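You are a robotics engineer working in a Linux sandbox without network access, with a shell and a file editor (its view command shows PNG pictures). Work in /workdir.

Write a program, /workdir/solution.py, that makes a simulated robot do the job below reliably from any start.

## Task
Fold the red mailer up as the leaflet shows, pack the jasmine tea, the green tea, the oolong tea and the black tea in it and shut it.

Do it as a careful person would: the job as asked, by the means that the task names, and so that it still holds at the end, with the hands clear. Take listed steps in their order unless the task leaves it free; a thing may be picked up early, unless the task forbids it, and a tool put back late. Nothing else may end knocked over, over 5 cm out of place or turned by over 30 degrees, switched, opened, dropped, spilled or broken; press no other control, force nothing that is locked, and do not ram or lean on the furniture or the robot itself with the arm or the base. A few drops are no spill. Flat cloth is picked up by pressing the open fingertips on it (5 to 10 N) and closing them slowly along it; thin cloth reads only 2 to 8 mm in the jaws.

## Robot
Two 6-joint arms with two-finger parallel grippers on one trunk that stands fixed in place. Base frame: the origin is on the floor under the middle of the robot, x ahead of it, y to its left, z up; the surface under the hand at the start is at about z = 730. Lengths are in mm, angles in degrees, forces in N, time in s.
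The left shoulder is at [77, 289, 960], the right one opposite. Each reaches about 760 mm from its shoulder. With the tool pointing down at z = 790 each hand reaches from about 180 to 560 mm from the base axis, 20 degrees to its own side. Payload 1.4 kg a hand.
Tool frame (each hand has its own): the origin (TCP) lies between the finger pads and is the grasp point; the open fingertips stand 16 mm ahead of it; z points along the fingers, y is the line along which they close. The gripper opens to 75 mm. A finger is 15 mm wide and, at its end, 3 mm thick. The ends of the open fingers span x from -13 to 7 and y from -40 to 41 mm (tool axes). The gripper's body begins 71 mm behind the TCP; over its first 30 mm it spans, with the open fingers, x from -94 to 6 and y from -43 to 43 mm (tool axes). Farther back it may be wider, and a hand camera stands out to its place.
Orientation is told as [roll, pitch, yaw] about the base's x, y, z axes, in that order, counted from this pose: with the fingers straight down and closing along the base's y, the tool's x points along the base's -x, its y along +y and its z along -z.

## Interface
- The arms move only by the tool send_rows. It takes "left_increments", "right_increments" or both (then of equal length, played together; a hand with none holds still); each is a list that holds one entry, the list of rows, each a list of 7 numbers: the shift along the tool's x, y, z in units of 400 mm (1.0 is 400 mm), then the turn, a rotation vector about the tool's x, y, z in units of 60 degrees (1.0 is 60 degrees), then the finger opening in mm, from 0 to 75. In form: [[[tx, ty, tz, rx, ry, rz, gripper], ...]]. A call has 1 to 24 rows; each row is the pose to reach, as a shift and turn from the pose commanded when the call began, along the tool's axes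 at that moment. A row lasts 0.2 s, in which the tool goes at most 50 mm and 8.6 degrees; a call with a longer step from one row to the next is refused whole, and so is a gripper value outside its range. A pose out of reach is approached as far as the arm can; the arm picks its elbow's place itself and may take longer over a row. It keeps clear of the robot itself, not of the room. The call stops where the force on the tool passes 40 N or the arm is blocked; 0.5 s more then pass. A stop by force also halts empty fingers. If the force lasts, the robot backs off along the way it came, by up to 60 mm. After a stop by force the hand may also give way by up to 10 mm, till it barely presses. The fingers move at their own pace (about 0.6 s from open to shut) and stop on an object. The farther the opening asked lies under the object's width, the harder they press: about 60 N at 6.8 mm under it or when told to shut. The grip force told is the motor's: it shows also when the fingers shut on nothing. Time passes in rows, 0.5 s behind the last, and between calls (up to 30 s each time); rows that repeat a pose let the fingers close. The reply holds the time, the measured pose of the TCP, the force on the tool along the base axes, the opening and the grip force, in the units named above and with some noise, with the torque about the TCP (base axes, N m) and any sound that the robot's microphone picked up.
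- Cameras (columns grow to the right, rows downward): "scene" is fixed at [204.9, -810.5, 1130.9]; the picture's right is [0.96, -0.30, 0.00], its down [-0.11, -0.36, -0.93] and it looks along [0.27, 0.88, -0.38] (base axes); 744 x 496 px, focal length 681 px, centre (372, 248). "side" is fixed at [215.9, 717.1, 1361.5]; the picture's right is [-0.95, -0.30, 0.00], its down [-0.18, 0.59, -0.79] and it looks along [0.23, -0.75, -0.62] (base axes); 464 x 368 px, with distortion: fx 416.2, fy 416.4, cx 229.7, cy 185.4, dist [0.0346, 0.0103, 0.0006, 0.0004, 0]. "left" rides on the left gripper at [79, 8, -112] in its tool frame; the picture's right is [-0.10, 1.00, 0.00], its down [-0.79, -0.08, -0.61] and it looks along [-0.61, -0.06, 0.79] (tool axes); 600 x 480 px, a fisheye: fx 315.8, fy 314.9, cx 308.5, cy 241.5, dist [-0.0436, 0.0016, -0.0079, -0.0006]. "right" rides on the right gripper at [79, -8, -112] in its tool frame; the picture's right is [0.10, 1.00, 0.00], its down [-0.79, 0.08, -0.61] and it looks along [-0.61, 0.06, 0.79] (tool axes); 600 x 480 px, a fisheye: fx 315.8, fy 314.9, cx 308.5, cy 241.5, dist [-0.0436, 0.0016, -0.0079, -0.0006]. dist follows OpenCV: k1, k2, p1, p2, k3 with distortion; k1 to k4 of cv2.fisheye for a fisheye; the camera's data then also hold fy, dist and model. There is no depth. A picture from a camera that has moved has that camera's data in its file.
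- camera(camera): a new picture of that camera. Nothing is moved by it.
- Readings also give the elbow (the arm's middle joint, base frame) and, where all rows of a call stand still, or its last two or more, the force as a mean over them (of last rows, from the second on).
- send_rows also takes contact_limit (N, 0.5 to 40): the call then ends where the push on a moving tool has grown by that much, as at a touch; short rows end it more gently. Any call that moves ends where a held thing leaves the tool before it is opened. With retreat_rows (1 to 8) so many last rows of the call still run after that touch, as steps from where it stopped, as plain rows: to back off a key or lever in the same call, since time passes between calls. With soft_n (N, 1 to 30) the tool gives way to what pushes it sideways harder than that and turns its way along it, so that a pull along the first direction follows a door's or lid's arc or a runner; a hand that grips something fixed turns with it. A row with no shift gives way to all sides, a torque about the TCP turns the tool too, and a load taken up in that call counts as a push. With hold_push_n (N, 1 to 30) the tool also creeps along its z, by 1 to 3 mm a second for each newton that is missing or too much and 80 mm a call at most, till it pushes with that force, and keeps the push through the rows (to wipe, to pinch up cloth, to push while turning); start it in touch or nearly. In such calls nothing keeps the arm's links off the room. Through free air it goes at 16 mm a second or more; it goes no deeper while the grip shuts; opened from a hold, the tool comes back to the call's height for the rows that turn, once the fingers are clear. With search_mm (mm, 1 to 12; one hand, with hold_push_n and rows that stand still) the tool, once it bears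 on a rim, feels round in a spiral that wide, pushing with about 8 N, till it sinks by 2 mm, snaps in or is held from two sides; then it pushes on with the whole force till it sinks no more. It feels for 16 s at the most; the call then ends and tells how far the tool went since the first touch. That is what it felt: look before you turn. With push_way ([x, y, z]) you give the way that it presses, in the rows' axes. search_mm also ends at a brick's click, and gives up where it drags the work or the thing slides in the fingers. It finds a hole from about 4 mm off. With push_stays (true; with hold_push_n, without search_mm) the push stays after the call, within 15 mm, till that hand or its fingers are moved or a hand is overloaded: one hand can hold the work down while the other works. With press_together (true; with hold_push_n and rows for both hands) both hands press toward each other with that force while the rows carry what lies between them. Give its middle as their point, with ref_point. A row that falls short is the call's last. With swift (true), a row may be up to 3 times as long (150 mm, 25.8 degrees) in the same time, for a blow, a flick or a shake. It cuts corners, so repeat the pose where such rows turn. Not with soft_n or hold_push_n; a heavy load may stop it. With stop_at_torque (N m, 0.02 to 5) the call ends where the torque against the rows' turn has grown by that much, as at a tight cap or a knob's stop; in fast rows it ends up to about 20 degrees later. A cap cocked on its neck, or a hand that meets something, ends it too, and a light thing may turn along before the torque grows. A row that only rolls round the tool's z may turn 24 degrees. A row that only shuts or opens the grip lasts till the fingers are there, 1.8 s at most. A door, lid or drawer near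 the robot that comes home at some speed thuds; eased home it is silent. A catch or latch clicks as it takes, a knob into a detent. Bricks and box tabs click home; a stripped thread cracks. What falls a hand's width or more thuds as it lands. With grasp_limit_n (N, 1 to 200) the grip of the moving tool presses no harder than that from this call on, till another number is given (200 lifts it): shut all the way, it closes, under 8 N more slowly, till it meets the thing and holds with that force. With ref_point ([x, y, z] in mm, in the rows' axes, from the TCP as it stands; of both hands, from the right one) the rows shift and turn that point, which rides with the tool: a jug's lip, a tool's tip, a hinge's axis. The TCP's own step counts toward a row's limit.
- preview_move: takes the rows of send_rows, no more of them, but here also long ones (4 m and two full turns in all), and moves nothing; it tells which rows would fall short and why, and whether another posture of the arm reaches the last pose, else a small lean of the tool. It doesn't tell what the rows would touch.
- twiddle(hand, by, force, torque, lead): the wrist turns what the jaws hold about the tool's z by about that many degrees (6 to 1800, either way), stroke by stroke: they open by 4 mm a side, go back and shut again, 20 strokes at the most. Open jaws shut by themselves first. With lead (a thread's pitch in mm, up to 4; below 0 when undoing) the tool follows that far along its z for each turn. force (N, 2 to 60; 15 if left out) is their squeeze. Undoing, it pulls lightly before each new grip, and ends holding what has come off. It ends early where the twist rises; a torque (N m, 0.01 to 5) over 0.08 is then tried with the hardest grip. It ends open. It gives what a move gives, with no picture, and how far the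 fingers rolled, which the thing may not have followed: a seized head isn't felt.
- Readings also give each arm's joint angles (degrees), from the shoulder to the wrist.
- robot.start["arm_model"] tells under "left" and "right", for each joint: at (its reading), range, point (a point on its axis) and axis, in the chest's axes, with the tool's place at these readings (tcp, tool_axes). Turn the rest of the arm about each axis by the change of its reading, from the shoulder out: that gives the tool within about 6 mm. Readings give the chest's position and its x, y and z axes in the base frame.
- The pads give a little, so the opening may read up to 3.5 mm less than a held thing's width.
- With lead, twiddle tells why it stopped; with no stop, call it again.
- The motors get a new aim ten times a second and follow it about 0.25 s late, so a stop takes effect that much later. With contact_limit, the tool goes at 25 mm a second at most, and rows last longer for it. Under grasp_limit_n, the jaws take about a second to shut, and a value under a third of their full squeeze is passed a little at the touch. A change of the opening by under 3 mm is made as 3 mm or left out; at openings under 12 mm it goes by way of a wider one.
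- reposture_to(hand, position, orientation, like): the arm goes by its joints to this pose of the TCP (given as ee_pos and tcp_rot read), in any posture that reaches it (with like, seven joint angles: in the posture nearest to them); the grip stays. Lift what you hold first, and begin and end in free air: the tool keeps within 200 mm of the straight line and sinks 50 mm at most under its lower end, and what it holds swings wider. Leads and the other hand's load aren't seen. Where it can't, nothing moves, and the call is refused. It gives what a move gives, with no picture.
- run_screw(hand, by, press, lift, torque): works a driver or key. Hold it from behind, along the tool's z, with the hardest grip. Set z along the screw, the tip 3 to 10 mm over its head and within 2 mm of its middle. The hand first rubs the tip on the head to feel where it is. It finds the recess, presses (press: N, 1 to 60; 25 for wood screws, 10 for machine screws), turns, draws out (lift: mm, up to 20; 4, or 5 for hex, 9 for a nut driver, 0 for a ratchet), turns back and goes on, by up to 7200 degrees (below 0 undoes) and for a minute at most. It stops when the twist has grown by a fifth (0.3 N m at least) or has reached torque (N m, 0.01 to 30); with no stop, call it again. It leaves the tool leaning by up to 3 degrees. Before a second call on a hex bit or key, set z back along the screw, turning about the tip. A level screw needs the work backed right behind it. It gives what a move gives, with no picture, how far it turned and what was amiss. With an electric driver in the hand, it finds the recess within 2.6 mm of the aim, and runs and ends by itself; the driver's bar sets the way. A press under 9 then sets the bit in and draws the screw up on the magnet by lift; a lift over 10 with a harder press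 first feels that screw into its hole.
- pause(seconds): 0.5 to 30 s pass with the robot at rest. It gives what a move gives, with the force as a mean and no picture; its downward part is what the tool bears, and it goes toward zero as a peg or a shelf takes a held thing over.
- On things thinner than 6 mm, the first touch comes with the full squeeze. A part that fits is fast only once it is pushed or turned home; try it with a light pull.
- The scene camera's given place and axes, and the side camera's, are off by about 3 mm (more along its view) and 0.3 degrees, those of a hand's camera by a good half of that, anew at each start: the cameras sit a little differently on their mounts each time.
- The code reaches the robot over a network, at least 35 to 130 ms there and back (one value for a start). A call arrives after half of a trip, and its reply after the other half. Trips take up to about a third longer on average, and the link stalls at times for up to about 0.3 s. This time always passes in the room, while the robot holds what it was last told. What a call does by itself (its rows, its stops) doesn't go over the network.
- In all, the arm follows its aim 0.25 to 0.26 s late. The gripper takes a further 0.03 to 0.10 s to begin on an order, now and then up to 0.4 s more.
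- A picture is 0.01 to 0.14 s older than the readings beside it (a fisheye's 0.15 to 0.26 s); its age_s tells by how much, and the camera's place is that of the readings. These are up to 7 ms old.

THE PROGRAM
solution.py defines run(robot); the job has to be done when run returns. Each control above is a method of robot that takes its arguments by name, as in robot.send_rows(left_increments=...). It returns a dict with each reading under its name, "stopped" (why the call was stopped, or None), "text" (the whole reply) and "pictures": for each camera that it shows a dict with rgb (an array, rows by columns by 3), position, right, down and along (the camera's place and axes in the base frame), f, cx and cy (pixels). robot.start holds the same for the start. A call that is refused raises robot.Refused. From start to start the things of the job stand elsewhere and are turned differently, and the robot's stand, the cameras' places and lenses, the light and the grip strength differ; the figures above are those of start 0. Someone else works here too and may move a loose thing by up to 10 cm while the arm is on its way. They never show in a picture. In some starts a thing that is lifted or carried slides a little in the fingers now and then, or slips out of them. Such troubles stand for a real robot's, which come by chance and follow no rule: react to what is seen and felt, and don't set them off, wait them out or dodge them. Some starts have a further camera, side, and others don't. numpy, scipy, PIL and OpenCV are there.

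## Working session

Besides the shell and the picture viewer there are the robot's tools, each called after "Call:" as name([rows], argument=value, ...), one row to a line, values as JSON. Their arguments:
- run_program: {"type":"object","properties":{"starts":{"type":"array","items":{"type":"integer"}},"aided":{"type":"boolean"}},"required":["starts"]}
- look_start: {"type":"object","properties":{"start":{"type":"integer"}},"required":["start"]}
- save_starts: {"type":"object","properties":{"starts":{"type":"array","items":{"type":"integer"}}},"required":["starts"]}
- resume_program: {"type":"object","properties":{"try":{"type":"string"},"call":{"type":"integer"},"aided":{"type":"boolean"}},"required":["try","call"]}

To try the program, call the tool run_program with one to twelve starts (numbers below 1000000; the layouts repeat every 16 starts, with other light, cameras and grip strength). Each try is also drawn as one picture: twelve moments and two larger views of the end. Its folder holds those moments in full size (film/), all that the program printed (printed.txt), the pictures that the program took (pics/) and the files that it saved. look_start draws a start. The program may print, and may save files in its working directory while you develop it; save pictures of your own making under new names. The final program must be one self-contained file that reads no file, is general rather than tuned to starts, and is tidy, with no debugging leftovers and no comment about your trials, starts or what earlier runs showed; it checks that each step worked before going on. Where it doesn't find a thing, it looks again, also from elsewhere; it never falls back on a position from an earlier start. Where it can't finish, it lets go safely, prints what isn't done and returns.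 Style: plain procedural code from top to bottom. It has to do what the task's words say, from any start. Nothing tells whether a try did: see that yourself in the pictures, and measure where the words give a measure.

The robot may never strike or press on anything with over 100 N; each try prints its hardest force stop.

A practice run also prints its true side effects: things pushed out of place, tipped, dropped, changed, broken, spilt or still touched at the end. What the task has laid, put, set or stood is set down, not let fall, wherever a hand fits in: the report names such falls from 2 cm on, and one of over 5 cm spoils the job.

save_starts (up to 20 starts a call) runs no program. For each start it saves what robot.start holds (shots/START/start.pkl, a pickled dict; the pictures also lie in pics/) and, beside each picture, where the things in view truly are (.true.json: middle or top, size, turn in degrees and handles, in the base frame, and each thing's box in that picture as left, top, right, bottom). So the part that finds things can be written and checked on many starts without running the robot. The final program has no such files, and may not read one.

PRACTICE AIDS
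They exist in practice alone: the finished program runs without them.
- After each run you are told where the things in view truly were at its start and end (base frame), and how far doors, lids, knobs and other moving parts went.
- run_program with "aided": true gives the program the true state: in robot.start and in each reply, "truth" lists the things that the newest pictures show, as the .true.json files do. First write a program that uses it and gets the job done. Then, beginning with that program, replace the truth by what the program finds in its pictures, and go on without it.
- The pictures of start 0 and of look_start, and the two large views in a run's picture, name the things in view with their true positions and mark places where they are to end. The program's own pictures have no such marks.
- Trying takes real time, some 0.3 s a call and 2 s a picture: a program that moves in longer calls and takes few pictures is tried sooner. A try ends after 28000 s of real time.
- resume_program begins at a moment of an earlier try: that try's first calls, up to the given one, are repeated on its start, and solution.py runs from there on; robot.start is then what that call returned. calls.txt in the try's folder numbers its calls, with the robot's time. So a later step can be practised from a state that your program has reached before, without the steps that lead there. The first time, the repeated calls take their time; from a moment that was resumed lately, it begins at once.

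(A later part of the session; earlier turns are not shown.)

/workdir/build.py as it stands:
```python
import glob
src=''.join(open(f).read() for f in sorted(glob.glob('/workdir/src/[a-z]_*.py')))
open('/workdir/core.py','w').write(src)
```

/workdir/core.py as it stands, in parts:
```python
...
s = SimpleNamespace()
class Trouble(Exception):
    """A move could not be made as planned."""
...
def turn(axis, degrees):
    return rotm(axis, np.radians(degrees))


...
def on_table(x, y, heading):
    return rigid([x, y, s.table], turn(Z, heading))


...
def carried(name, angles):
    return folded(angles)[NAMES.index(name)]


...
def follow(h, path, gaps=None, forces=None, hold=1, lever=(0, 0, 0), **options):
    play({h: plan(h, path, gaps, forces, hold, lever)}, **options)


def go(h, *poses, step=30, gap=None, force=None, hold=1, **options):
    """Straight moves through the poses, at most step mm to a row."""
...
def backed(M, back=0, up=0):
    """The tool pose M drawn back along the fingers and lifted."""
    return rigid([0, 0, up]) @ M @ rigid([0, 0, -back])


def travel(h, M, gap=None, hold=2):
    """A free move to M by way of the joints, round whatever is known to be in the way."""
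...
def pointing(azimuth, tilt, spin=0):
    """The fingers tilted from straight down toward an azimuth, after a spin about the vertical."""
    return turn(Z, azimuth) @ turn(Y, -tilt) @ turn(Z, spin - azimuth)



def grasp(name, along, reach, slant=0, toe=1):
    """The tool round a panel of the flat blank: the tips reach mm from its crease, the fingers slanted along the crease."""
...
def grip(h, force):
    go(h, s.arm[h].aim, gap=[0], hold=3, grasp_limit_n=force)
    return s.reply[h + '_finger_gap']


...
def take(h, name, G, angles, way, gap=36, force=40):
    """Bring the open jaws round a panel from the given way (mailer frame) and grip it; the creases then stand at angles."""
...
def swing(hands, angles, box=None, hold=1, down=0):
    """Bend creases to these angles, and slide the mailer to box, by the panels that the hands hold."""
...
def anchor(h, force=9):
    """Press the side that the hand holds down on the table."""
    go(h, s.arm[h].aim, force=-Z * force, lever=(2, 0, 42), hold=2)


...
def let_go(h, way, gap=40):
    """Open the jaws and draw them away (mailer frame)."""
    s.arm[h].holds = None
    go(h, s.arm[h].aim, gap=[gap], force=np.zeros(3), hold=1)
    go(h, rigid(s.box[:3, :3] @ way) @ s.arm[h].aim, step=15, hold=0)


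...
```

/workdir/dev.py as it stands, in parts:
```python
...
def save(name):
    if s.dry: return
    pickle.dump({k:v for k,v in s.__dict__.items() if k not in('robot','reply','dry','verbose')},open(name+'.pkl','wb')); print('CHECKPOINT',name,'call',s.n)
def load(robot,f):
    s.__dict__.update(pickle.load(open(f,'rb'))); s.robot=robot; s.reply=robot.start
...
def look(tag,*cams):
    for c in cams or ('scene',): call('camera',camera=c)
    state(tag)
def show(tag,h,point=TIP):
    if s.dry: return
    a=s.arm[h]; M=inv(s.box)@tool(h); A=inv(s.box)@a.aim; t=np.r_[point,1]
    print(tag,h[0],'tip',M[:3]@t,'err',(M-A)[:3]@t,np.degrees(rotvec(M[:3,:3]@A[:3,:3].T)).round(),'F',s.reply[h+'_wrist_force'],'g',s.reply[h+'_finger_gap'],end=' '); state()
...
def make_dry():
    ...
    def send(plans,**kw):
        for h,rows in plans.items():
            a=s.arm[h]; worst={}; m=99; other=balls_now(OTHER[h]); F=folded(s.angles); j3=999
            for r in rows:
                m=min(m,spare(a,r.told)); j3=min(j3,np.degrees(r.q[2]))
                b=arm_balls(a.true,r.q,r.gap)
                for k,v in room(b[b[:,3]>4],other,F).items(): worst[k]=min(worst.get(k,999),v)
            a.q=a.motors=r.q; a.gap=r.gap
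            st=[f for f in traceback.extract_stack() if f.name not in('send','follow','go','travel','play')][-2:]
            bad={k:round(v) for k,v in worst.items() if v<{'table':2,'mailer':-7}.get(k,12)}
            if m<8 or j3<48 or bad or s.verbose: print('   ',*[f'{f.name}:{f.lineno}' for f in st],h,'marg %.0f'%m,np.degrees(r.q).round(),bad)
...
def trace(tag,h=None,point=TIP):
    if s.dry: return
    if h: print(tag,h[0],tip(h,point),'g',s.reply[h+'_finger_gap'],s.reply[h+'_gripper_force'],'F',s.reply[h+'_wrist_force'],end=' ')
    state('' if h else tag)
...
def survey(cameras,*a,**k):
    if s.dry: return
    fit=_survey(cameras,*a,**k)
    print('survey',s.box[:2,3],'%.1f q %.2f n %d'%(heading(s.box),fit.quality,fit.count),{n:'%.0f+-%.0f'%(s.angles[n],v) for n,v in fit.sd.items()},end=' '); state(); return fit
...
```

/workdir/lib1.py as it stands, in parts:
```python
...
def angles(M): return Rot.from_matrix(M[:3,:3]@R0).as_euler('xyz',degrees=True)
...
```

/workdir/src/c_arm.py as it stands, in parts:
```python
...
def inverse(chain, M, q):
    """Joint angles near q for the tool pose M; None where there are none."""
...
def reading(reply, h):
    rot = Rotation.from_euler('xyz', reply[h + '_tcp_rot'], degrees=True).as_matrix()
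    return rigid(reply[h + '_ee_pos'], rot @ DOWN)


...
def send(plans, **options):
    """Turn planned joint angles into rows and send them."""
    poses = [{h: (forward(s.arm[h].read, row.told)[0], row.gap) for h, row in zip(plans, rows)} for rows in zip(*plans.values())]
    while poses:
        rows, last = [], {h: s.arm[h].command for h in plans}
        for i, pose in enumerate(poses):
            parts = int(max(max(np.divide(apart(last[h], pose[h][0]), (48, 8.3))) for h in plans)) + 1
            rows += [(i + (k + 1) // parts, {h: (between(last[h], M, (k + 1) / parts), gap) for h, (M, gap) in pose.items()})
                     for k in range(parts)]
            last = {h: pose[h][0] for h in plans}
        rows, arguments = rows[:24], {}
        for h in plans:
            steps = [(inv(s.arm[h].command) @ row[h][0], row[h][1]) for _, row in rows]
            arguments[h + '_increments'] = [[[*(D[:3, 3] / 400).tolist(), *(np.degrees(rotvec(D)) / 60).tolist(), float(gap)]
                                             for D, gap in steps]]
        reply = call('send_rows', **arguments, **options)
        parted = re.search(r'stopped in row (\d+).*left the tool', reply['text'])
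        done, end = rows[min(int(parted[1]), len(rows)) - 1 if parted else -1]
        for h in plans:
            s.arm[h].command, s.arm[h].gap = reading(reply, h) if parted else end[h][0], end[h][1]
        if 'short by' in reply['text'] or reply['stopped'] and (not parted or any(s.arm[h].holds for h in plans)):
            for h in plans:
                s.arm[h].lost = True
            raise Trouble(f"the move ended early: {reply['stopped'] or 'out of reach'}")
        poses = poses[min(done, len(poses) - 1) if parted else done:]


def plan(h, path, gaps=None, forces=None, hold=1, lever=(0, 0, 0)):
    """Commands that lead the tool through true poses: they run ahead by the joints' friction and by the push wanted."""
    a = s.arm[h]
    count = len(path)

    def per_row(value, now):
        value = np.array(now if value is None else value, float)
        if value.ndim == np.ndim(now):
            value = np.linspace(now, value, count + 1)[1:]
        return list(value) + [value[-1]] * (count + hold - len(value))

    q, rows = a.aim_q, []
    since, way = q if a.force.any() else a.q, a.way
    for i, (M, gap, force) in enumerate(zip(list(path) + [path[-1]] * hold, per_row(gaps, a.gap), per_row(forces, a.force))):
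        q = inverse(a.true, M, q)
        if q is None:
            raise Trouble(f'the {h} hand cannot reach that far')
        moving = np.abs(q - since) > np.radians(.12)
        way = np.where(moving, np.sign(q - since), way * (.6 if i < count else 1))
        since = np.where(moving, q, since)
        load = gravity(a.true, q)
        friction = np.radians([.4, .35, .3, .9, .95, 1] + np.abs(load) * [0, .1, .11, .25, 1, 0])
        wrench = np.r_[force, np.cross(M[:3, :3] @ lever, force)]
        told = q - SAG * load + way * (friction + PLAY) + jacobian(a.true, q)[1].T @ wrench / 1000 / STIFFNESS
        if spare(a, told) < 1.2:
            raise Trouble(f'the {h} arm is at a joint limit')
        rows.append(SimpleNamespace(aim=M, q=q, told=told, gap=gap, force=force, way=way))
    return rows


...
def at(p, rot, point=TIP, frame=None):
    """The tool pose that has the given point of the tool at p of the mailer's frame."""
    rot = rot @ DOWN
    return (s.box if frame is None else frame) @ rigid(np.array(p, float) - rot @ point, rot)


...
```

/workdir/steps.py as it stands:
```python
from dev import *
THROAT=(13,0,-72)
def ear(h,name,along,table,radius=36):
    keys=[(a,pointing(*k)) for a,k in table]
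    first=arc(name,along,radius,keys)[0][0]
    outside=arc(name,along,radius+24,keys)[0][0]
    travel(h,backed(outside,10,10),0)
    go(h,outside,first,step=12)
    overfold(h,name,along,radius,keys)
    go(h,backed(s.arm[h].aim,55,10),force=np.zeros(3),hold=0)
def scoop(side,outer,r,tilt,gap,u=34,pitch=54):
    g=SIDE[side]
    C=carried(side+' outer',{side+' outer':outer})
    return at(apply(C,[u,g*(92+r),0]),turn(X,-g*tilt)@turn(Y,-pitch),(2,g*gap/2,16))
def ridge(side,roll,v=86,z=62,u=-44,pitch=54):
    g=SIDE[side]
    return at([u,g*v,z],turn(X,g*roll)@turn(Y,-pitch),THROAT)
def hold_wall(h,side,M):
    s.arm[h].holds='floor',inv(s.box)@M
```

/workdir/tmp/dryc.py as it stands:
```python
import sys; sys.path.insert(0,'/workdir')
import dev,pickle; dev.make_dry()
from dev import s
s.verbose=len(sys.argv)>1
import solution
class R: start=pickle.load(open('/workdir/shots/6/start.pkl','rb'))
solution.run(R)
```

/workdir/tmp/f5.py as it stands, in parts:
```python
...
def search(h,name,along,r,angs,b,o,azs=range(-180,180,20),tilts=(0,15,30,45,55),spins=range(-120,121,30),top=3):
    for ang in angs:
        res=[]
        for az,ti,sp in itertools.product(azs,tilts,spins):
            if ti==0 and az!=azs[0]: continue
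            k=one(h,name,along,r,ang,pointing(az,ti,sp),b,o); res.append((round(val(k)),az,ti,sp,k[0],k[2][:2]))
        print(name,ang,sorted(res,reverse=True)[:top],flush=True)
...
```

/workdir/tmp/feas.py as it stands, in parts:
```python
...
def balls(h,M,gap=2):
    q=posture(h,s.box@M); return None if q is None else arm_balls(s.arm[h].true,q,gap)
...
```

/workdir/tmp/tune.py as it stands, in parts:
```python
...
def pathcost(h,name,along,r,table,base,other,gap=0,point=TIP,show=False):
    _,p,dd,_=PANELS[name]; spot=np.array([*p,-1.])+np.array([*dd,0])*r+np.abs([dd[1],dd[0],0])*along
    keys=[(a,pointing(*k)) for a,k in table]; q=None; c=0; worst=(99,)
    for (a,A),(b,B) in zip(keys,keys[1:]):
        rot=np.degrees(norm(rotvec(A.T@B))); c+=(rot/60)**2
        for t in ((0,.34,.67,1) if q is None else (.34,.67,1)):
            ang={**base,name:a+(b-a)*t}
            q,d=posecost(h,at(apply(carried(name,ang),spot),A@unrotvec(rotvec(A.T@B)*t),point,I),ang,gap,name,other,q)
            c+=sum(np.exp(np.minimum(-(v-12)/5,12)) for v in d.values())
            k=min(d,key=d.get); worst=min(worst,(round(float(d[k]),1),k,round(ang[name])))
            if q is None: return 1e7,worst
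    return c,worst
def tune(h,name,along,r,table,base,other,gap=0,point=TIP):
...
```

```bash
cd /workdir && python - <<'E'
import re
t=open('tmp/tune.py').read()
t=t.replace("""        for t in ((0,.34,.67,1) if q is None else (.34,.67,1)):""","""        n=int(max(rot/7,abs(b-a)/14))+1
        for t in np.arange(q is not None,n+1)/n:""")
t=t.replace("c+=sum(np.exp(np.minimum(-(v-12)/5,12)) for v in d.values())","c+=sum(np.exp(np.minimum(-(v-12)/5,12)) for v in d.values())*3/n")
t+='''
def multi(h,name,along,r,angs,base,other,top=3,gap=0,point=TIP):
    out=[]
    for k in cands:
        out.append((pathcost(h,name,along,r,[(angs[0],k),(angs[-1],k)],base,other,gap,point)[0],k))
    out.sort()
    return sorted(tune(h,name,along,r,[(a,k) for a in angs],base,other,gap,point) for _,k in out[:top])
'''
open('tmp/tune.py','w').write(t)
E
cat > tmp/t3.py <<'E'
from tune import *
base={'front':90,'back':88,'right outer':90,'right top':84,'right inner':96,'right front ear':90,'right back ear':90,'left front ear':79,'left inner':49,'right wing':10}
s.box=on_table(405,25,-14)
G=at([0,-89,35],turn(Y,-35),frame=I)
o=balls(R,G,8)
for along in (85,98):
    for r in multi(L,'left back ear',along,36,(20,90,168),base,o,4): print(along,r,flush=True)
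E
cd tmp && time python t3.py
```

```text
85 (np.float64(5.8), (9.3, 'left wing', 168), [(20, (-45, 50, -90)), (90, (-65, 45, -90)), (168, (-40, 45, -80))])
85 (np.float64(6.5), (10.2, 'lid', 168), [(20, (-10, 30, -110)), (90, (-55, 35, -100)), (168, (-45, 40, -115))])
85 (np.float64(6.8), (7.0, 'left wing', 168), [(20, (-10, 45, 50)), (90, (15, 40, 35)), (168, (0, 50, 35))])
85 (np.float64(8.3), (3.7, 'left inner', 168), [(20, (0, 40, 70)), (90, (-20, 30, 60)), (168, (-35, 45, 70))])
98 (np.float64(1.7), (13.1, 'back', 168), [(20, (-45, 50, -90)), (90, (-55, 45, -95)), (168, (-45, 45, -110))])
98 (np.float64(1.8), (14.3, 'back', 168), [(20, (-35, 55, -60)), (90, (-40, 45, -50)), (168, (-30, 60, -45))])
98 (np.float64(2.2), (14.1, 'left front ear', 168), [(20, (-5, 50, 45)), (90, (15, 45, 30)), (168, (-10, 60, 15))])
98 (np.float64(2.6), (8.7, 'left front ear', 168), [(20, (-15, 45, 50)), (90, (-15, 40, 45)), (168, (-15, 50, 55))])
real	0m26.666s
user	0m26.302s
sys	0m0.186s
```

```bash
cd /workdir && sed -i "s/'mailer':-7/'mailer':-4/" dev.py && cat > solution.py <<'E'
import sys; sys.path.insert(0,'/workdir')
from steps import *
@guarded
def run(robot):
    load(robot,'/workdir/runs/075_start6/c16.pkl'); s.angles.update({'left inner':49,'left top':0})
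    A=(-50,46,-95)
    ear(L,'left back ear',97,[(s.angles['left back ear']-18,A),(168,A),(110,A)])
    survey(('scene',L),bent={'left back ear':8,'back':4,'left front ear':5,'left inner':5})
    take(L,'left inner',grasp('left inner',-10,30,25),{},(-17,19,31),30)
    save('c17')
    for o,i in ((10,49),(30,45),(60,28),(92,12),(50,45)): swing([L],{'left outer':o,'left inner':i},hold=0)
    let_go(L,(-17,10,45),30); trace('free',L)
    s.angles.update({'left outer':38,'left inner':52})
    travel(L,scoop(L,24,85,50,48),48)
    save('c18')
    for k in ((34,50,50,46),(55,45,48,48),(75,44,46,50),(91,42,45,52),(91,37,31,46),(91,35,17,39),(91,33,6,32),(91,30,0,16)):
        go(L,scoop(L,*k),gap=k[3],step=10); trace(str(k),L)
    for roll,f in ((0,0),(4,6),(8,10),(10,14),(10,18),(10,22),(12,22),(12,26)):
        go(L,ridge(L,roll),step=4,force=-Z*f,lever=THROAT,hold=2); trace(str((roll,f)),L)
        if s.heard>=4: break
    go(L,s.arm[L].aim,force=np.zeros(3),lever=THROAT,hold=2); trace('ease',L)
    go(L,ridge(L,0,89,68),gap=[30],lever=THROAT,hold=1); trace('open',L)
    go(L,backed(s.arm[L].aim,0,50),hold=3); trace('up',L)
    look('end',L,'scene')
    save('c19')
E
python tmp/dryc.py
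```

```text
    run:9 take:878 left marg 45 [ -2.  42. 113.   8.  48.  -1.] {'jasmine tea': 6}
    run:11 swing:897 left marg 60 [ 23.  23. 113.  21.  93.   7.] {'mailer': -4}
    run:11 swing:897 left marg 59 [ 26.  25. 112.  22. 101.   7.] {'mailer': -6}
    run:47 run:17 left marg 23 [  7.  45. 137. -63.  59.  39.] {'mailer': -9}
    run:47 run:17 left marg 27 [ 11.  42. 138. -61.  63.  39.] {'mailer': -11}
    run:47 run:17 left marg 29 [ 14.  39. 139. -59.  67.  38.] {'mailer': -13}
    run:47 run:17 left marg 30 [ 17.  39. 139. -58.  70.  39.] {'mailer': -14}
    run:47 run:17 left marg 34 [ 22.  35. 138. -50.  81.  29.] {'mailer': -12}
    run:47 run:17 left marg 39 [ 27.  34. 136. -43.  93.  20.] {'mailer': -5}
end
```

Call:
resume_program(try="075_start6", call=290, aided=true)

```text
start 6: the program ran to its end; ended at 528 s after 40 calls; force stops 0; side effects: present right side is still touched; present right inner is still touched; picture: runs/076_start6/film.png
truly, at the start (base frame, mm): red mailer middle [377.0, -31.0, 731.0], turned -88.0 degrees; jasmine tea middle [469.0, 258.0, 740.0], turned -90.0 degrees; red mailer inside top [381.0, -31.0, 732.0], turned -88.0 degrees; green tea middle [577.0, -320.0, 740.0], turned -141.0 degrees; oolong tea middle [625.0, 261.0, 740.0], turned 128.0 degrees; black tea middle [279.0, -320.0, 740.0], turned -158.0 degrees; red mailer right outer wall middle [381.0, -153.0, 731.0], turned to -0.0 degrees (shut 90.0, open 0.0); red mailer right wall top middle [382.0, -185.0, 731.0], turned to 0.0 degrees (shut 90.0, open 0.0); red mailer right front ear middle [296.0, -148.0, 731.0], turned to -0.0 degrees (shut 90.0, open 0.0); red mailer right inner wall middle [383.0, -216.0, 731.0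], turned to 0.0 degrees (shut 90.0, open 0.0); red mailer left front ear middle [289.0, 80.0, 731.0], turned to -0.0 degrees (shut 90.0, open 0.0); red mailer right back ear middle [464.0, -142.0, 731.0], turned to 0.0 degrees (shut 90.0, open 0.0); red mailer front wall middle [291.0, -34.0, 731.0], turned to 0.0 degrees (shut 90.0, open 0.0); red mailer left outer wall middle [373.0, 90.0, 731.0], turned to -0.0 degrees (shut 90.0, open 0.0); red mailer left wall top middle [371.0, 122.0, 731.0], turned to 0.0 degrees (shut 90.0, open 0.0); red mailer back wall middle [462.0, -28.0, 731.0], turned to -0.0 degrees (shut 90.0, open 0.0)
truly, at the end (base frame, mm): red mailer middle [412.0, 18.0, 731.0], turned -106.0 degrees; jasmine tea middle [469.0, 258.0, 740.0], turned -90.0 degrees; red mailer inside top [416.0, 17.0, 732.0], turned -106.0 degrees; green tea middle [577.0, -320.0, 740.0], turned -141.0 degrees; oolong tea middle [625.0, 261.0, 740.0], turned 128.0 degrees; black tea middle [279.0, -320.0, 740.0], turned -158.0 degrees; red mailer right wall top middle [388.0, -67.0, 790.0], turned to 82.0 degrees (shut 90.0, open 0.0); red mailer right front ear middle [358.0, -59.0, 758.0], turned to 89.8 degrees (shut 90.0, open 0.0); red mailer right inner wall middle [389.0, -65.0, 762.0], turned to 98.4 degrees (shut 90.0, open 0.0); red mailer right outer wall middle [387.0, -70.0, 761.0], turned to 90.3 degrees (shut 90.0, open 0.0); red mailer left lid wing middle [503.0, 101.0, 846.0], turned to -1.5 degrees (shut 90.0, open 0.0); red mailer right back ear middle [420.0, -77.0, 760.0], turned to 89.8 degrees (shut 90.0, open 0.0); red mailer lid middle [474.0, 1.0, 844.0], turned to -1.4 degrees (shut 90.0, open 0.0); red mailer front wall middle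 [358.0, 33.0, 760.0], turned to 91.3 degrees (shut 90.0, open 0.0); red mailer tuck flap middle [480.0, -1.0, 925.0], turned to 0.3 degrees (shut 90.0, open 0.0); red mailer right lid wing middle [441.0, -97.0, 846.0], turned to 13.1 degrees (shut 90.0, open 0.0)
truly, parts that move: red mailer right outer wall turns from 90 (shut) to 0 (open) degrees: -0 at the start, -0 to 90.4 on the way, 90.3 at the end; red mailer right wall top turns from 90 (shut) to 0 (open) degrees: 0 at the start, 0 to 82.9 on the way, 82 at the end; red mailer right front ear turns from 90 (shut) to 0 (open) degrees: -0 at the start, -0 to 90 on the way, 89.8 at the end; red mailer right inner wall turns from 90 (shut) to 0 (open) degrees: 0 at the start, 0 to 98.4 on the way, 98.4 at the end; red mailer left front ear turns from 90 (shut) to 0 (open) degrees: -0 at the start, -0 to 79.4 on the way, 72.3 at the end; red mailer right back ear turns from 90 (shut) to 0 (open) degrees: 0 at the start, 0 to 90 on the way, 89.8 at the end; red mailer front wall turns from 90 (shut) to 0 (open) degrees: 0 at the start, 0 to 91.3 on the way, 91.3 at the end; red mailer left outer wall turns from 90 (shut) to 0 (open) degrees: -0 at the start, -0 to 0.7 on the way, 0 at the end
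2]  T 412 18 -16  ro=90 rt=82 rfe=90 ri=98 lfe~79 rbe=90 front=90 back=87 rw~13 lid=-3 li~50 lbe=51 lw=-2
(91, 35, 17, 39) l [59.8 66.2 90.4] g 38.4 0.1 F [-1.0, 1.5, -4.4]  T 412 18 -16  ro=90 rt=82 rfe=90 ri=98 lfe~79 rbe=90 front=90 back=87 rw~13 lid=-2 li~50 lbe=51 lw=-2
(91, 33, 6, 32) l [59.9 67.5 82. ] g 31.9 0.0 F [-5.3, 3.9, 2.6]  T 412 18 -16  ro=90 rt=82 rfe=90 ri=98 lfe~79 rbe=90 front=90 back=87 rw~13 lid=-2 li~50 lbe=51 lw=-2
(91, 30, 0, 16) l [59.9 76.6 75.6] g 17.9 0.1 F [-2.7, 4.1, 2.0]  T 412 18 -16  ro=90 rt=82 rfe=90 ri=98 lfe=79 rbe=90 front~90 back=87 rw~13 lid=-2 li~50 lbe=51 lw=-2
(0, 0) l [58.8 77.6 60.2] g 17.9 0.1 F [-3.2, 1.2, 3.3]  T 412 18 -16  ro=90 rt=82 rfe=90 ri=98 lfe=79 rbe=90 front~90 back=87 rw~13 lid~-2 li~50 lbe=51 lw=-2
(4, 6) l [43.5 86.9 35.5] g 17.9 0.0 F [-0.1, 0.8, 2.7]  T 412 18 -16  ro=90 rt=82 rfe=90 ri=98 lfe=79 rbe=90 front~90 back~87 rw~13 lid~-2 li~50 lbe=46 lw=-2
(8, 10) l [33.2 90.  21.5] g 14.8 0.1 F [-2.3, 3.5, 1.6]  T 412 18 -16  ro=90 rt=82 rfe=90 ri=98 lfe=78 rbe=90 front~90 back~87 rw~13 lid~-2 li=50 lbe=46 lw~-2
(10, 14) l [32.7 92.5 20.4] g 14.8 0.4 F [-2.6, 3.4, 4.8]  T 412 18 -16  ro=90 rt=82 rfe=90 ri=98 lfe=76 rbe=90 front~90 back~87 rw~13 lid~-2 li=50 lbe=46 lw~-2
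(10, 18) l [32.2 92.4 20.1] g 14.8 0.9 F [0.2, 1.2, 6.0]  T 412 18 -16  ro=90 rt=82 rfe=90 ri=98 lfe=76 rbe=90 front~90 back~87 rw~13 lid~-2 li=50 lbe=46 lw~-2
(10, 22) l [32.1 92.3 18. ] g 14.8 1.0 F [1.1, 0.3, 8.6]  T 411 18 -15  ro=90 rt=82 rfe=90 ri=98 lfe=76 rbe=90 front~90 back~87 rw~13 lid~-2 li=50 lbe=46 lw~-2
(12, 22) l [32.7 94.7 16.1] g 14.8 0.8 F [-0.6, 3.2, 9.4]  T 411 18 -15  ro=90 rt=82 rfe=90 ri=98 lfe=73 rbe=90 front~90 back~87 rw~13 lid~-2 li=50 lbe=46 lw~-2
(12, 26) l [31.9 95.  15.3] g 15.1 1.0 F [-1.0, 1.6, 11.2]  T 411 18 -15  ro=90 rt=82 rfe=90 ri=98 lfe=73 rbe=90 front~90 back~87 rw~13 lid~-2 li=50 lbe=46 lw~-2
ease l [51.2 89.3 43.4] g 14.8 0.0 F [-0.3, 1.2, -4.2]  T 412 18 -16  ro=90 rt=82 rfe=90 ri=98 lfe=72 rbe=90 front~90 back~87 rw~13 lid~-2 li~50 lbe=30 lw=-2
open l [59.9 77.2 68.7] g 29.7 0.1 F [2.9, -3.3, -3.4]  T 412 18 -16  ro=90 rt=82 rfe=90 ri=98 lfe=72 rbe=90 front~90 back=86 rw~13 lid=-1 li~50 lbe=39 lw=-2
up l [ 59.7  78.6 130.9] g 29.7 0.1 F [-0.2, -0.1, -2.4]  T 412 18 -16  ro=90 rt=82 rfe=90 ri=98 lfe~72 rbe=90 front=91 back~86 rw=13 lid=-1 li~50 lbe~39 lw=-2
end T 412 18 -16  ro=90 rt=82 rfe=90 ri=98 lfe~72 rbe=90 front=91 back~86 rw=13 lid=-1 li~50 lbe~39 lw=-2
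CHECKPOINT c19 call 330
```

```bash
cd /workdir && python - <<'E'
t=open('src/c_arm.py').read()
old=t[t.index("        parted = re.search"):t.index("def plan(h, path")]
new='''        parted = re.search(r'stopped in row (\\d+).*left the tool', reply['text'])
        done, end = rows[min(int(parted[1]), len(rows)) - 1 if parted else -1]
        for h in plans:
            s.arm[h].command, s.arm[h].gap = end[h][0], end[h][1]
        idle = {h: a.command for h, a in s.arm.items() if h not in plans and a.force.any()}
        if reply['stopped']:
            for h, a in s.arm.items():
                a.command = reading(reply, h)
        if 'short by' in reply['text'] or reply['stopped'] and (not parted or any(s.arm[h].holds for h in plans)):
            for h in plans:
                s.arm[h].lost = True
            raise Trouble(f"the move ended early: {reply['stopped'] or 'out of reach'}")
        for h, M in idle.items() if parted else ():
            send({h: [SimpleNamespace(told=inverse(s.arm[h].read, M, s.arm[h].motors), gap=s.arm[h].gap)]})
        poses = poses[min(done, len(poses) - 1) if parted else done:]


'''
open('src/c_arm.py','w').write(t.replace(old,new))
E
python build.py; cat > solution.py <<'E'
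import sys; sys.path.insert(0,'/workdir')
from steps import *
import dev
_c=core.call
def spy(name,**k):
    r=_c(name,**k)
    if s.n<271 and r: print(s.n,r['left_ee_pos'],r['left_wrist_force'])
    return r
core.call=spy
@guarded
def run(robot):
    load(robot,'/workdir/runs/072_start6/c13.pkl'); print(robot.start['left_ee_pos'],robot.start['left_wrist_force'])
    for roll,f in ((0,0),(6,10),(10,15),(11,22),(12,26)):
        go(R,ridge(R,roll),step=4,force=-Z*f,lever=THROAT,hold=2); trace(str((roll,f)),R)
        if s.heard>=2: break
    go(R,s.arm[R].aim,force=np.zeros(3),lever=THROAT,hold=2)
    go(R,ridge(R,0,89,68),gap=[30],lever=THROAT,hold=1); trace('open',R)
    s.angles.update({'front':90,'back':89,'right outer':90,'right top':84,'right inner':96,'right front ear':90,'right back ear':90,'left front ear':79,'left inner':49,'right wing':13,'left top':0})
    M=at([0,-89,35],turn(Y,-35))
    go(R,at([10,-89,45],turn(Y,-48)),M,step=10,gap=30); grip(R,20); trace('hold',R); hold_wall(R,R,M); anchor(R,5)
    way=-(carried('left back ear',s.angles)@s.arm[L].holds[1])[:3,2]*50
    let_go(L,way,30); trace('free',L); show('',L)
    go(L,backed(s.arm[L].aim,20,30))
    swing([R],{},on_table(405,25,-14),down=2); anchor(R,8)
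    survey(('scene',L),bent={'left back ear':5,'back':4,'left front ear':5})
    save('c16')
    A=(-50,46,-95)
    ear(L,'left back ear',97,[(s.angles['left back ear']-18,A),(168,A),(110,A)])
    survey(('scene',L),bent={'left back ear':8,'back':4,'left front ear':5})
    take(L,'left inner',grasp('left inner',-10,30,25),{},(-17,19,31),30)
    save('c17')
E
python tmp/dryc.py
```

```text
[266.7, 70.1, 962.7] [-0.1, 0.6, -0.9]
    run:47 run:14 right marg 37 [ 30.  35. 138. -44. 107.  13.] {'mailer': -8}
    run:47 run:14 right marg 38 [ 32.  36. 137. -42. 112.   9.] {'mailer': -6}
    run:47 run:14 right marg 38 [ 33.  36. 136. -41. 115.   7.] {'mailer': -4}
    run:20 grip:790 right marg 47 [ 28.  26. 128.  -6. 101.  15.] {'mailer': -5}
    run:20 anchor:911 right marg 46 [ 28.  26. 128.  -6. 101.  15.] {'mailer': -5}
    run:24 swing:903 right marg 48 [ 45.  31. 117.  14. 120.  54.] {'mailer': -4}
    run:24 anchor:911 right marg 57 [ 45.  31. 117.  14. 120.  54.] {'mailer': -5}
    ear:9 overfold:862 left marg 33 [ 25.  33. 124. -14.  64. -76.] {'mailer': -4}
    run:30 take:884 left marg 44 [ -3.  42. 114.   9.  48.  -3.] {'jasmine tea': 4}
```

Call:
resume_program(try="072_start6", call=266, aided=true)

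```text
start 6: the program ran to its end; ended at 483 s after 30 calls; force stops 0; side effects: present right side is still touched; present right inner is still touched; present left inner is still touched; picture: runs/077_start6/film.png
truly, at the start (base frame, mm): red mailer middle [377.0, -31.0, 731.0], turned -88.0 degrees; jasmine tea middle [469.0, 258.0, 740.0], turned -90.0 degrees; red mailer inside top [381.0, -31.0, 732.0], turned -88.0 degrees; green tea middle [577.0, -320.0, 740.0], turned -141.0 degrees; oolong tea middle [625.0, 261.0, 740.0], turned 128.0 degrees; black tea middle [279.0, -320.0, 740.0], turned -158.0 degrees; red mailer right outer wall middle [381.0, -153.0, 731.0], turned to -0.0 degrees (shut 90.0, open 0.0); red mailer right wall top middle [382.0, -185.0, 731.0], turned to 0.0 degrees (shut 90.0, open 0.0); red mailer right front ear middle [296.0, -148.0, 731.0], turned to -0.0 degrees (shut 90.0, open 0.0); red mailer right inner wall middle [383.0, -216.0, 731.0], turned to 0.0 degrees (shut 90.0, open 0.0); red mailer left front ear middle [289.0, 80.0, 731.0], turned to -0.0 degrees (shut 90.0, open 0.0); red mailer right back ear middle [464.0, -142.0, 731.0], turned to 0.0 degrees (shut 90.0, open 0.0); red mailer front wall middle [291.0, -34.0, 731.0], turned to 0.0 degrees (shut 90.0, open 0.0); red mailer left outer wall middle [373.0, 90.0, 731.0], turned to -0.0 degrees (shut 90.0, open 0.0); red mailer left wall top middle [371.0, 122.0, 731.0], turned to 0.0 degrees (shut 90.0, open 0.0); red mailer back wall middle [462.0, -28.0, 731.0], turned to -0.0 degrees (shut 90.0, open 0.0)
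truly, at the end (base frame, mm): red mailer middle [406.0, 23.0, 731.0], turned -104.0 degrees; jasmine tea middle [469.0, 258.0, 740.0], turned -90.0 degrees; red mailer inside top [410.0, 22.0, 733.0], turned -104.0 degrees; green tea middle [577.0, -320.0, 740.0], turned -141.0 degrees; oolong tea middle [625.0, 261.0, 740.0], turned 128.0 degrees; black tea middle [279.0, -320.0, 740.0], turned -158.0 degrees; red mailer right wall top middle [384.0, -64.0, 791.0], turned to 57.4 degrees (shut 90.0, open 0.0); red mailer right inner wall middle [384.0, -61.0, 764.0], turned to 122.1 degrees (shut 90.0, open 0.0); red mailer right outer wall middle [383.0, -66.0, 761.0], turned to 90.4 degrees (shut 90.0, open 0.0); red mailer left inner wall middle [450.0, 192.0, 753.0], turned to 49.3 degrees (shut 90.0, open 0.0); red mailer right front ear middle [353.0, -56.0, 759.0], turned to 90.0 degrees (shut 90.0, open 0.0); red mailer left wall top middle [444.0, 171.0, 731.0], turned to -0.6 degrees (shut 90.0, open 0.0); red mailer left outer wall middle [436.0, 140.0, 731.0], turned to 0.1 degrees (shut 90.0, open 0.0); red mailer left front ear middle [398.0, 121.0, 759.0], turned to 79.3 degrees (shut 90.0, open 0.0); red mailer right lid wing middle [431.0, -91.0, 846.0], turned to 9.8 degrees (shut 90.0, open 0.0); red mailer front wall middle [351.0, 37.0, 760.0], turned to 89.5 degrees (shut 90.0, open 0.0)
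truly, parts that move: red mailer right outer wall turns from 90 (shut) to 0 (open) degrees: -0 at the start, -0 to 90.5 on the way, 90.4 at the end; red mailer right wall top turns from 90 (shut) to 0 (open) degrees: 0 at the start, 0 to 63.1 on the way, 57.4 at the end; red mailer right front ear turns from 90 (shut) to 0 (open) degrees: -0 at the start, -0 to 90.1 on the way, 90 at the end; red mailer right inner wall turns from 90 (shut) to 0 (open) degrees: 0 at the start, 0 to 134.9 on the way, 122.1 at the end; red mailer left front ear turns from 90 (shut) to 0 (open) degrees: -0 at the start, -0 to 79.4 on the way, 79.3 at the end; red mailer right back ear turns from 90 (shut) to 0 (open) degrees: 0 at the start, 0 to 0 on the way, 0 at the end; red mailer front wall turns from 90 (shut) to 0 (open) degrees: 0 at the start, 0 to 89.5 on the way, 89.5 at the end; red mailer left outer wall turns from 90 (shut) to 0 (open) degrees: -0 at the start, -0 to 0.7 on the way, 0.1 at the end
409.0, 75.4, 773.4] [-0.9, 1.4, 9.9]
(0, 0) r [ 37.9 -85.9  23.5] g 14.3 7.1 F [-0.7, 0.0, 5.3]  T 411 -43 11  ro=90 rt=39 rfe=90 ri=130 lfe=79 rbe~80 front~90 back~78 rw=3 li=49 lbe=53
270 [409.1, 75.3, 773.3] [-0.9, -0.1, 10.5]
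(6, 10) r [ 36.3 -87.8  20.5] g 13.7 2.9 F [-2.3, -1.4, 11.5]  T 411 -43 11  ro=90 rt=48 rfe=90 ri=126 lfe=79 rbe~80 front~90 back~78 rw=3 li=49 lbe=53
(10, 15) r [ 35.1 -90.1  19. ] g 14.0 3.8 F [-2.4, -1.2, 16.3]  T 411 -43 11  ro=90 rt=55 rfe=90 ri=123 lfe=79 rbe~80 front~90 back~78 rw=3 li=49 lbe=53
(11, 22) r [ 33.8 -90.7  17.9] g 13.7 3.1 F [-1.1, -1.6, 19.2]  T 411 -43 11  ro=90 rt=58 rfe=90 ri=122 lfe=79 rbe~80 front~90 back~78 rw=3 li=49 lbe=53
(12, 26) r [ 32.3 -91.2  16.2] g 14.3 5.9 F [-1.6, -1.3, 21.4]  T 411 -43 11  ro=90 rt=63 rfe=90 ri=117 lfe=79 rbe~80 front~90 back~78 rw=3 li=49 lbe=53
open r [ 33.3 -85.4  24.9] g 30.2 0.0 F [2.8, 3.4, -3.7]  T 411 -43 11  ro=90 rt=51 rfe=90 ri=108 lfe=79 rbe~80 front~90 back~78 rw=3 li=49 lbe=53
hold r [  2.2 -87.3  36.8] g 12.6 0.5 F [1.3, 2.2, 1.7]  T 411 -43 11  ro=90 rt=46 rfe=90 ri=122 lfe=79 rbe~80 front~90 back~78 rw=2 li=49 lbe=53
free l [ -2.5 132.9  64.8] g 29.7 0.2 F [3.5, -0.1, -4.2]  T 410 -43 10 1 ro=90 rt=56 rfe=90 ri=123 lfe=79 rbe~80 front~90 back~78 rw=3 li=49 lbe=52
 l tip [ -2.5 132.9  64.8] err [ 0.4 -0.2 -0.7] [0. 0. 0.] F [3.5, -0.1, -4.2] g 29.7  T 410 -43 10 1 ro=90 rt=56 rfe=90 ri=123 lfe=79 rbe~80 front~90 back~78 rw=3 li=49 lbe=52
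swung r [  1.1 -88.8  34.2] g 7.0 18.5 F [-2.9, -4.8, 4.1]  T 405 23 -14  ro=90 rt=57 rfe=90 ri=123 lfe=79 rbe~80 front=90 back=91 rw=4 li~49 lbe~52
survey [407.9  23.5] -14.5 q 0.92 n 422 {'left back ear': '52+-1', 'back': '88+-0', 'left front ear': '79+-5'}  T 406 23 -14  ro=90 rt=57 rfe=90 ri=123 lfe=79 rbe~80 front=90 back=91 rw=5 li~49 lbe~52
CHECKPOINT c16 call 285
over l [46.5 54.9 40.5] g 0.0 0.1 F [-4.8, 3.9, 2.5]  T 406 23 -14  ro=90 rt=57 rfe=90 ri=122 lfe=79 rbe~80 front~90 back=91 rw~5 li~49 lbe=165
survey [407.3  22.3] -14.4 q 0.91 n 337 {'left back ear': '83+-1', 'back': '87+-0', 'left front ear': '78+-1'}  T 406 23 -14  ro=90 rt=57 rfe=90 ri=122 lfe=79 rbe~80 front=90 back~91 rw=8 li=49 lbe=86
take l [-12.3 176.1  20.2] g 30.0 0.0 F [-5.6, 0.3, 3.6]  T 406 23 -14  ro=90 rt=57 rfe=90 ri=122 lfe=79 rbe~80 front=90 back~90 rw=10 li=49 lbe~86
took l [-11.6 175.4  22.2] g 1.7 34.8 F [-0.8, -0.4, 0.9]  T 406 23 -14  ro=90 rt=57 rfe=90 ri=122 lfe=79 rbe~80 front=90 back~90 rw=10 li=49 lbe~86
CHECKPOINT c17 call 296
```

```bash
cd /workdir && head -12 runs/077_start6/printed.txt | cut -c1-200
```

```text
[408.8, 75.1, 773.5] [0.1, 1.7, 10.0]
  ! 267 stopped in row 1 (right hand): the held thing left the tool; the commanded pose is now the measured one
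267 [410.4, 75.6, 774.6] [-0.3, 0.0, 1.0]
268 [409.0, 75.2, 773.5] [0.4, 0.7, 9.5]
269 [409.0, 75.4, 773.4] [-0.9, 1.4, 9.9]
(0, 0) r [ 37.9 -85.9  23.5] g 14.3 7.1 F [-0.7, 0.0, 5.3]  T 411 -43 11  ro=90 rt=39 rfe=90 ri=130 lfe=79 rbe~80 front~90 back~78 rw=3 li=49 lbe=53
270 [409.1, 75.3, 773.3] [-0.9, -0.1, 10.5]
(6, 10) r [ 36.3 -87.8  20.5] g 13.7 2.9 F [-2.3, -1.4, 11.5]  T 411 -43 11  ro=90 rt=48 rfe=90 ri=126 lfe=79 rbe~80 front~90 back~78 rw=3 li=49 lbe=53
(10, 15) r [ 35.1 -90.1  19. ] g 14.0 3.8 F [-2.4, -1.2, 16.3]  T 411 -43 11  ro=90 rt=55 rfe=90 ri=123 lfe=79 rbe~80 front~90 back~78 rw=3 li=49 lbe=53
(11, 22) r [ 33.8 -90.7  17.9] g 13.7 3.1 F [-1.1, -1.6, 19.2]  T 411 -43 11  ro=90 rt=58 rfe=90 ri=122 lfe=79 rbe~80 front~90 back~78 rw=3 li=49 lbe=53
(12, 26) r [ 32.3 -91.2  16.2] g 14.3 5.9 F [-1.6, -1.3, 21.4]  T 411 -43 11  ro=90 rt=63 rfe=90 ri=117 lfe=79 rbe~80 front~90 back~78 rw=3 li=49 lbe=53
open r [ 33.3 -85.4  24.9] g 30.2 0.0 F [2.8, 3.4, -3.7]  T 411 -43 11  ro=90 rt=51 rfe=90 ri=108 lfe=79 rbe~80 front~90 back~78 rw=3 li=49 lbe=53
```

```bash
cd /workdir
cat > solution.py <<'E'
import sys; sys.path.insert(0,'/workdir')
from steps import *
@guarded
def run(robot):
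    load(robot,'/workdir/runs/072_start6/c13.pkl')
    for roll,f,gap in ((0,0,15),(5,9,15),(13,9,22),(16,13,22),(17,17,22),(17,21,22),(19,25,22)):
        go(R,ridge(R,roll),step=4,force=-Z*f,gap=[gap],lever=THROAT,hold=2); trace(str((roll,f,tip(R,THROAT))),R)
        if s.heard>=2: break
    go(R,s.arm[R].aim,force=np.zeros(3),lever=THROAT,hold=2)
    go(R,ridge(R,0,89,70),gap=[34],lever=THROAT,hold=1); trace('open',R)
    save('c14')
E

```

```text
(no output)
```

Call:
resume_program(try="072_start6", call=266, aided=true)

```text
start 6: the program ran to its end; ended at 452 s after 13 calls; force stops 0; side effects: present left back ear is still touched; present right inner is still touched; picture: runs/078_start6/film.png
truly, at the start (base frame, mm): red mailer middle [377.0, -31.0, 731.0], turned -88.0 degrees; jasmine tea middle [469.0, 258.0, 740.0], turned -90.0 degrees; red mailer inside top [381.0, -31.0, 732.0], turned -88.0 degrees; green tea middle [577.0, -320.0, 740.0], turned -141.0 degrees; oolong tea middle [625.0, 261.0, 740.0], turned 128.0 degrees; black tea middle [279.0, -320.0, 740.0], turned -158.0 degrees; red mailer right outer wall middle [381.0, -153.0, 731.0], turned to -0.0 degrees (shut 90.0, open 0.0); red mailer right wall top middle [382.0, -185.0, 731.0], turned to 0.0 degrees (shut 90.0, open 0.0); red mailer right front ear middle [296.0, -148.0, 731.0], turned to -0.0 degrees (shut 90.0, open 0.0); red mailer right inner wall middle [383.0, -216.0, 731.0], turned to 0.0 degrees (shut 90.0, open 0.0); red mailer left front ear middle [289.0, 80.0, 731.0], turned to -0.0 degrees (shut 90.0, open 0.0); red mailer right back ear middle [464.0, -142.0, 731.0], turned to 0.0 degrees (shut 90.0, open 0.0); red mailer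 front wall middle [291.0, -34.0, 731.0], turned to 0.0 degrees (shut 90.0, open 0.0); red mailer left outer wall middle [373.0, 90.0, 731.0], turned to -0.0 degrees (shut 90.0, open 0.0); red mailer left wall top middle [371.0, 122.0, 731.0], turned to 0.0 degrees (shut 90.0, open 0.0); red mailer back wall middle [462.0, -28.0, 731.0], turned to -0.0 degrees (shut 90.0, open 0.0)
truly, at the end (base frame, mm): red mailer middle [411.0, -43.0, 731.0], turned -79.0 degrees; jasmine tea middle [469.0, 258.0, 740.0], turned -90.0 degrees; green tea middle [577.0, -320.0, 740.0], turned -141.0 degrees; oolong tea middle [625.0, 261.0, 740.0], turned 128.0 degrees; black tea middle [279.0, -320.0, 740.0], turned -158.0 degrees; red mailer right outer wall middle [429.0, -134.0, 761.0], turned to 89.6 degrees (shut 90.0, open 0.0); red mailer right inner wall middle [426.0, -119.0, 766.0], turned to 97.4 degrees (shut 90.0, open 0.0); red mailer right wall top middle [429.0, -131.0, 791.0], turned to 61.7 degrees (shut 90.0, open 0.0); red mailer left back ear middle [426.0, 66.0, 759.0], turned to 52.7 degrees (shut 90.0, open 0.0); red mailer right front ear middle [397.0, -137.0, 759.0], turned to 89.5 degrees (shut 90.0, open 0.0); red mailer left outer wall middle [388.0, 76.0, 732.0], turned to 0.8 degrees (shut 90.0, open 0.0); red mailer left front ear middle [362.0, 42.0, 759.0], turned to 79.4 degrees (shut 90.0, open 0.0); red mailer left wall top middle [382.0, 107.0, 732.0], turned to 0.8 degrees (shut 90.0, open 0.0); red mailer left inner wall middle [378.0, 128.0, 754.0], turned to 49.0 degrees (shut 90.0, open 0.0); red mailer left lid wing middle [444.0, 69.0, 846.0], turned to 0.1 degrees (shut 90.0, open 0.0); red mailer right lid wing middle [479.0,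 -135.0, 846.0], turned to 12.4 degrees (shut 90.0, open 0.0)
truly, parts that move: red mailer right outer wall turns from 90 (shut) to 0 (open) degrees: -0 at the start, -0 to 90.5 on the way, 89.6 at the end; red mailer right wall top turns from 90 (shut) to 0 (open) degrees: 0 at the start, 0 to 72 on the way, 61.7 at the end; red mailer right front ear turns from 90 (shut) to 0 (open) degrees: -0 at the start, -0 to 90.2 on the way, 89.5 at the end; red mailer right inner wall turns from 90 (shut) to 0 (open) degrees: 0 at the start, 0 to 134.9 on the way, 97.4 at the end; red mailer left front ear turns from 90 (shut) to 0 (open) degrees: -0 at the start, -0 to 79.4 on the way, 79.4 at the end; red mailer right back ear turns from 90 (shut) to 0 (open) degrees: 0 at the start, 0 to 0 on the way, 0 at the end; red mailer front wall turns from 90 (shut) to 0 (open) degrees: 0 at the start, 0 to 0 on the way, 0 at the end; red mailer left outer wall turns from 90 (shut) to 0 (open) degrees: -0 at the start, -0 to 0.8 on the way, 0.8 at the end
  ! 267 stopped in row 1 (right hand): the held thing left the tool; the commanded pose is now the measured one
(0, 0, array([-40.8, -85.8,  64.6])) r [ 37.9 -85.9  23.7] g 14.3 6.6 F [-1.3, -0.3, 4.3]  T 411 -43 11  ro=90 rt=39 rfe=90 ri=130 lfe=79 rbe~80 front~90 back~78 rw=3 li=49 lbe=53
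(5, 9, array([-41.8, -83.9,  62.6])) r [ 36.4 -86.7  21. ] g 14.0 3.8 F [-3.1, -3.3, 9.8]  T 411 -43 11  ro=90 rt=44 rfe=90 ri=128 lfe=79 rbe~80 front~90 back~78 rw=2 li=49 lbe=53
(13, 9, array([-41.6, -81.4,  61.5])) r [ 36.5 -89.1  20.3] g 22.1 1.4 F [-0.8, -1.7, 9.0]  T 411 -43 11  ro=90 rt=44 rfe=90 ri=128 lfe=79 rbe~80 front~90 back~78 rw=2 li=49 lbe=53
(16, 13, array([-42.5, -81.2,  60.3])) r [ 35.5 -91.   19.1] g 22.4 2.7 F [-1.4, -1.4, 12.0]  T 411 -43 11  ro=90 rt=48 rfe=90 ri=126 lfe=79 rbe~80 front~90 back~78 rw=2 li=49 lbe=53
(17, 17, array([-43.1, -81.8,  59.1])) r [ 34.6 -92.5  17.8] g 22.4 2.0 F [-0.4, -0.8, 15.9]  T 411 -43 11  ro=90 rt=52 rfe=90 ri=124 lfe=79 rbe~80 front~90 back~78 rw=2 li=49 lbe=53
(17, 21, array([-43.9, -81.7,  58.4])) r [ 33.6 -92.5  16.8] g 22.1 2.6 F [0.8, 0.3, 16.5]  T 411 -43 11  ro=90 rt=58 rfe=90 ri=119 lfe=79 rbe~80 front~90 back~78 rw=2 li=49 lbe=53
(19, 25, array([-45.5, -82.1,  55.4])) r [ 31.8 -94.8  13.9] g 22.7 4.2 F [0.6, 0.5, 23.1]  T 411 -43 11  ro=90 rt=72 rfe=90 ri=106 lfe=79 rbe~80 front~90 back~78 rw=12 li=49 lbe=53
  ! 276 stopped in row 5 (right hand): the held thing left the tool; the commanded pose is now the measured one
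open r [ 33.2 -87.6  25.5] g 33.9 0.3 F [4.0, 2.8, -4.4]  T 411 -43 11  ro=90 rt=62 rfe=90 ri=98 lfe=79 rbe~80 front~90 back~78 rw=12 li=49 lbe=53
CHECKPOINT c14 call 279
```

```bash
cd /workdir && cat > solution.py <<'E'
import sys; sys.path.insert(0,'/workdir')
from steps import *
@guarded
def run(robot):
    load(robot,'/workdir/runs/072_start6/c13.pkl')
    go(R,ridge(R,0),step=4,gap=[15],lever=THROAT,hold=0)
    go(R,ridge(R,9),step=4,force=-Z*12,lever=THROAT,hold=0)
    for f in (18,22,25,28,31):
        follow(R,[ridge(R,r) for r in (12,15,15,12,9,6,6,9,12)],forces=[-Z*f],lever=THROAT,hold=1); trace(str((f,tip(R,THROAT))),R)
        if s.heard>=2: break
    go(R,s.arm[R].aim,force=np.zeros(3),lever=THROAT,hold=2)
    go(R,ridge(R,0,89,70),gap=[34],lever=THROAT,hold=1); trace('open',R)
    save('c14')
E

```

```text
(no output)
```

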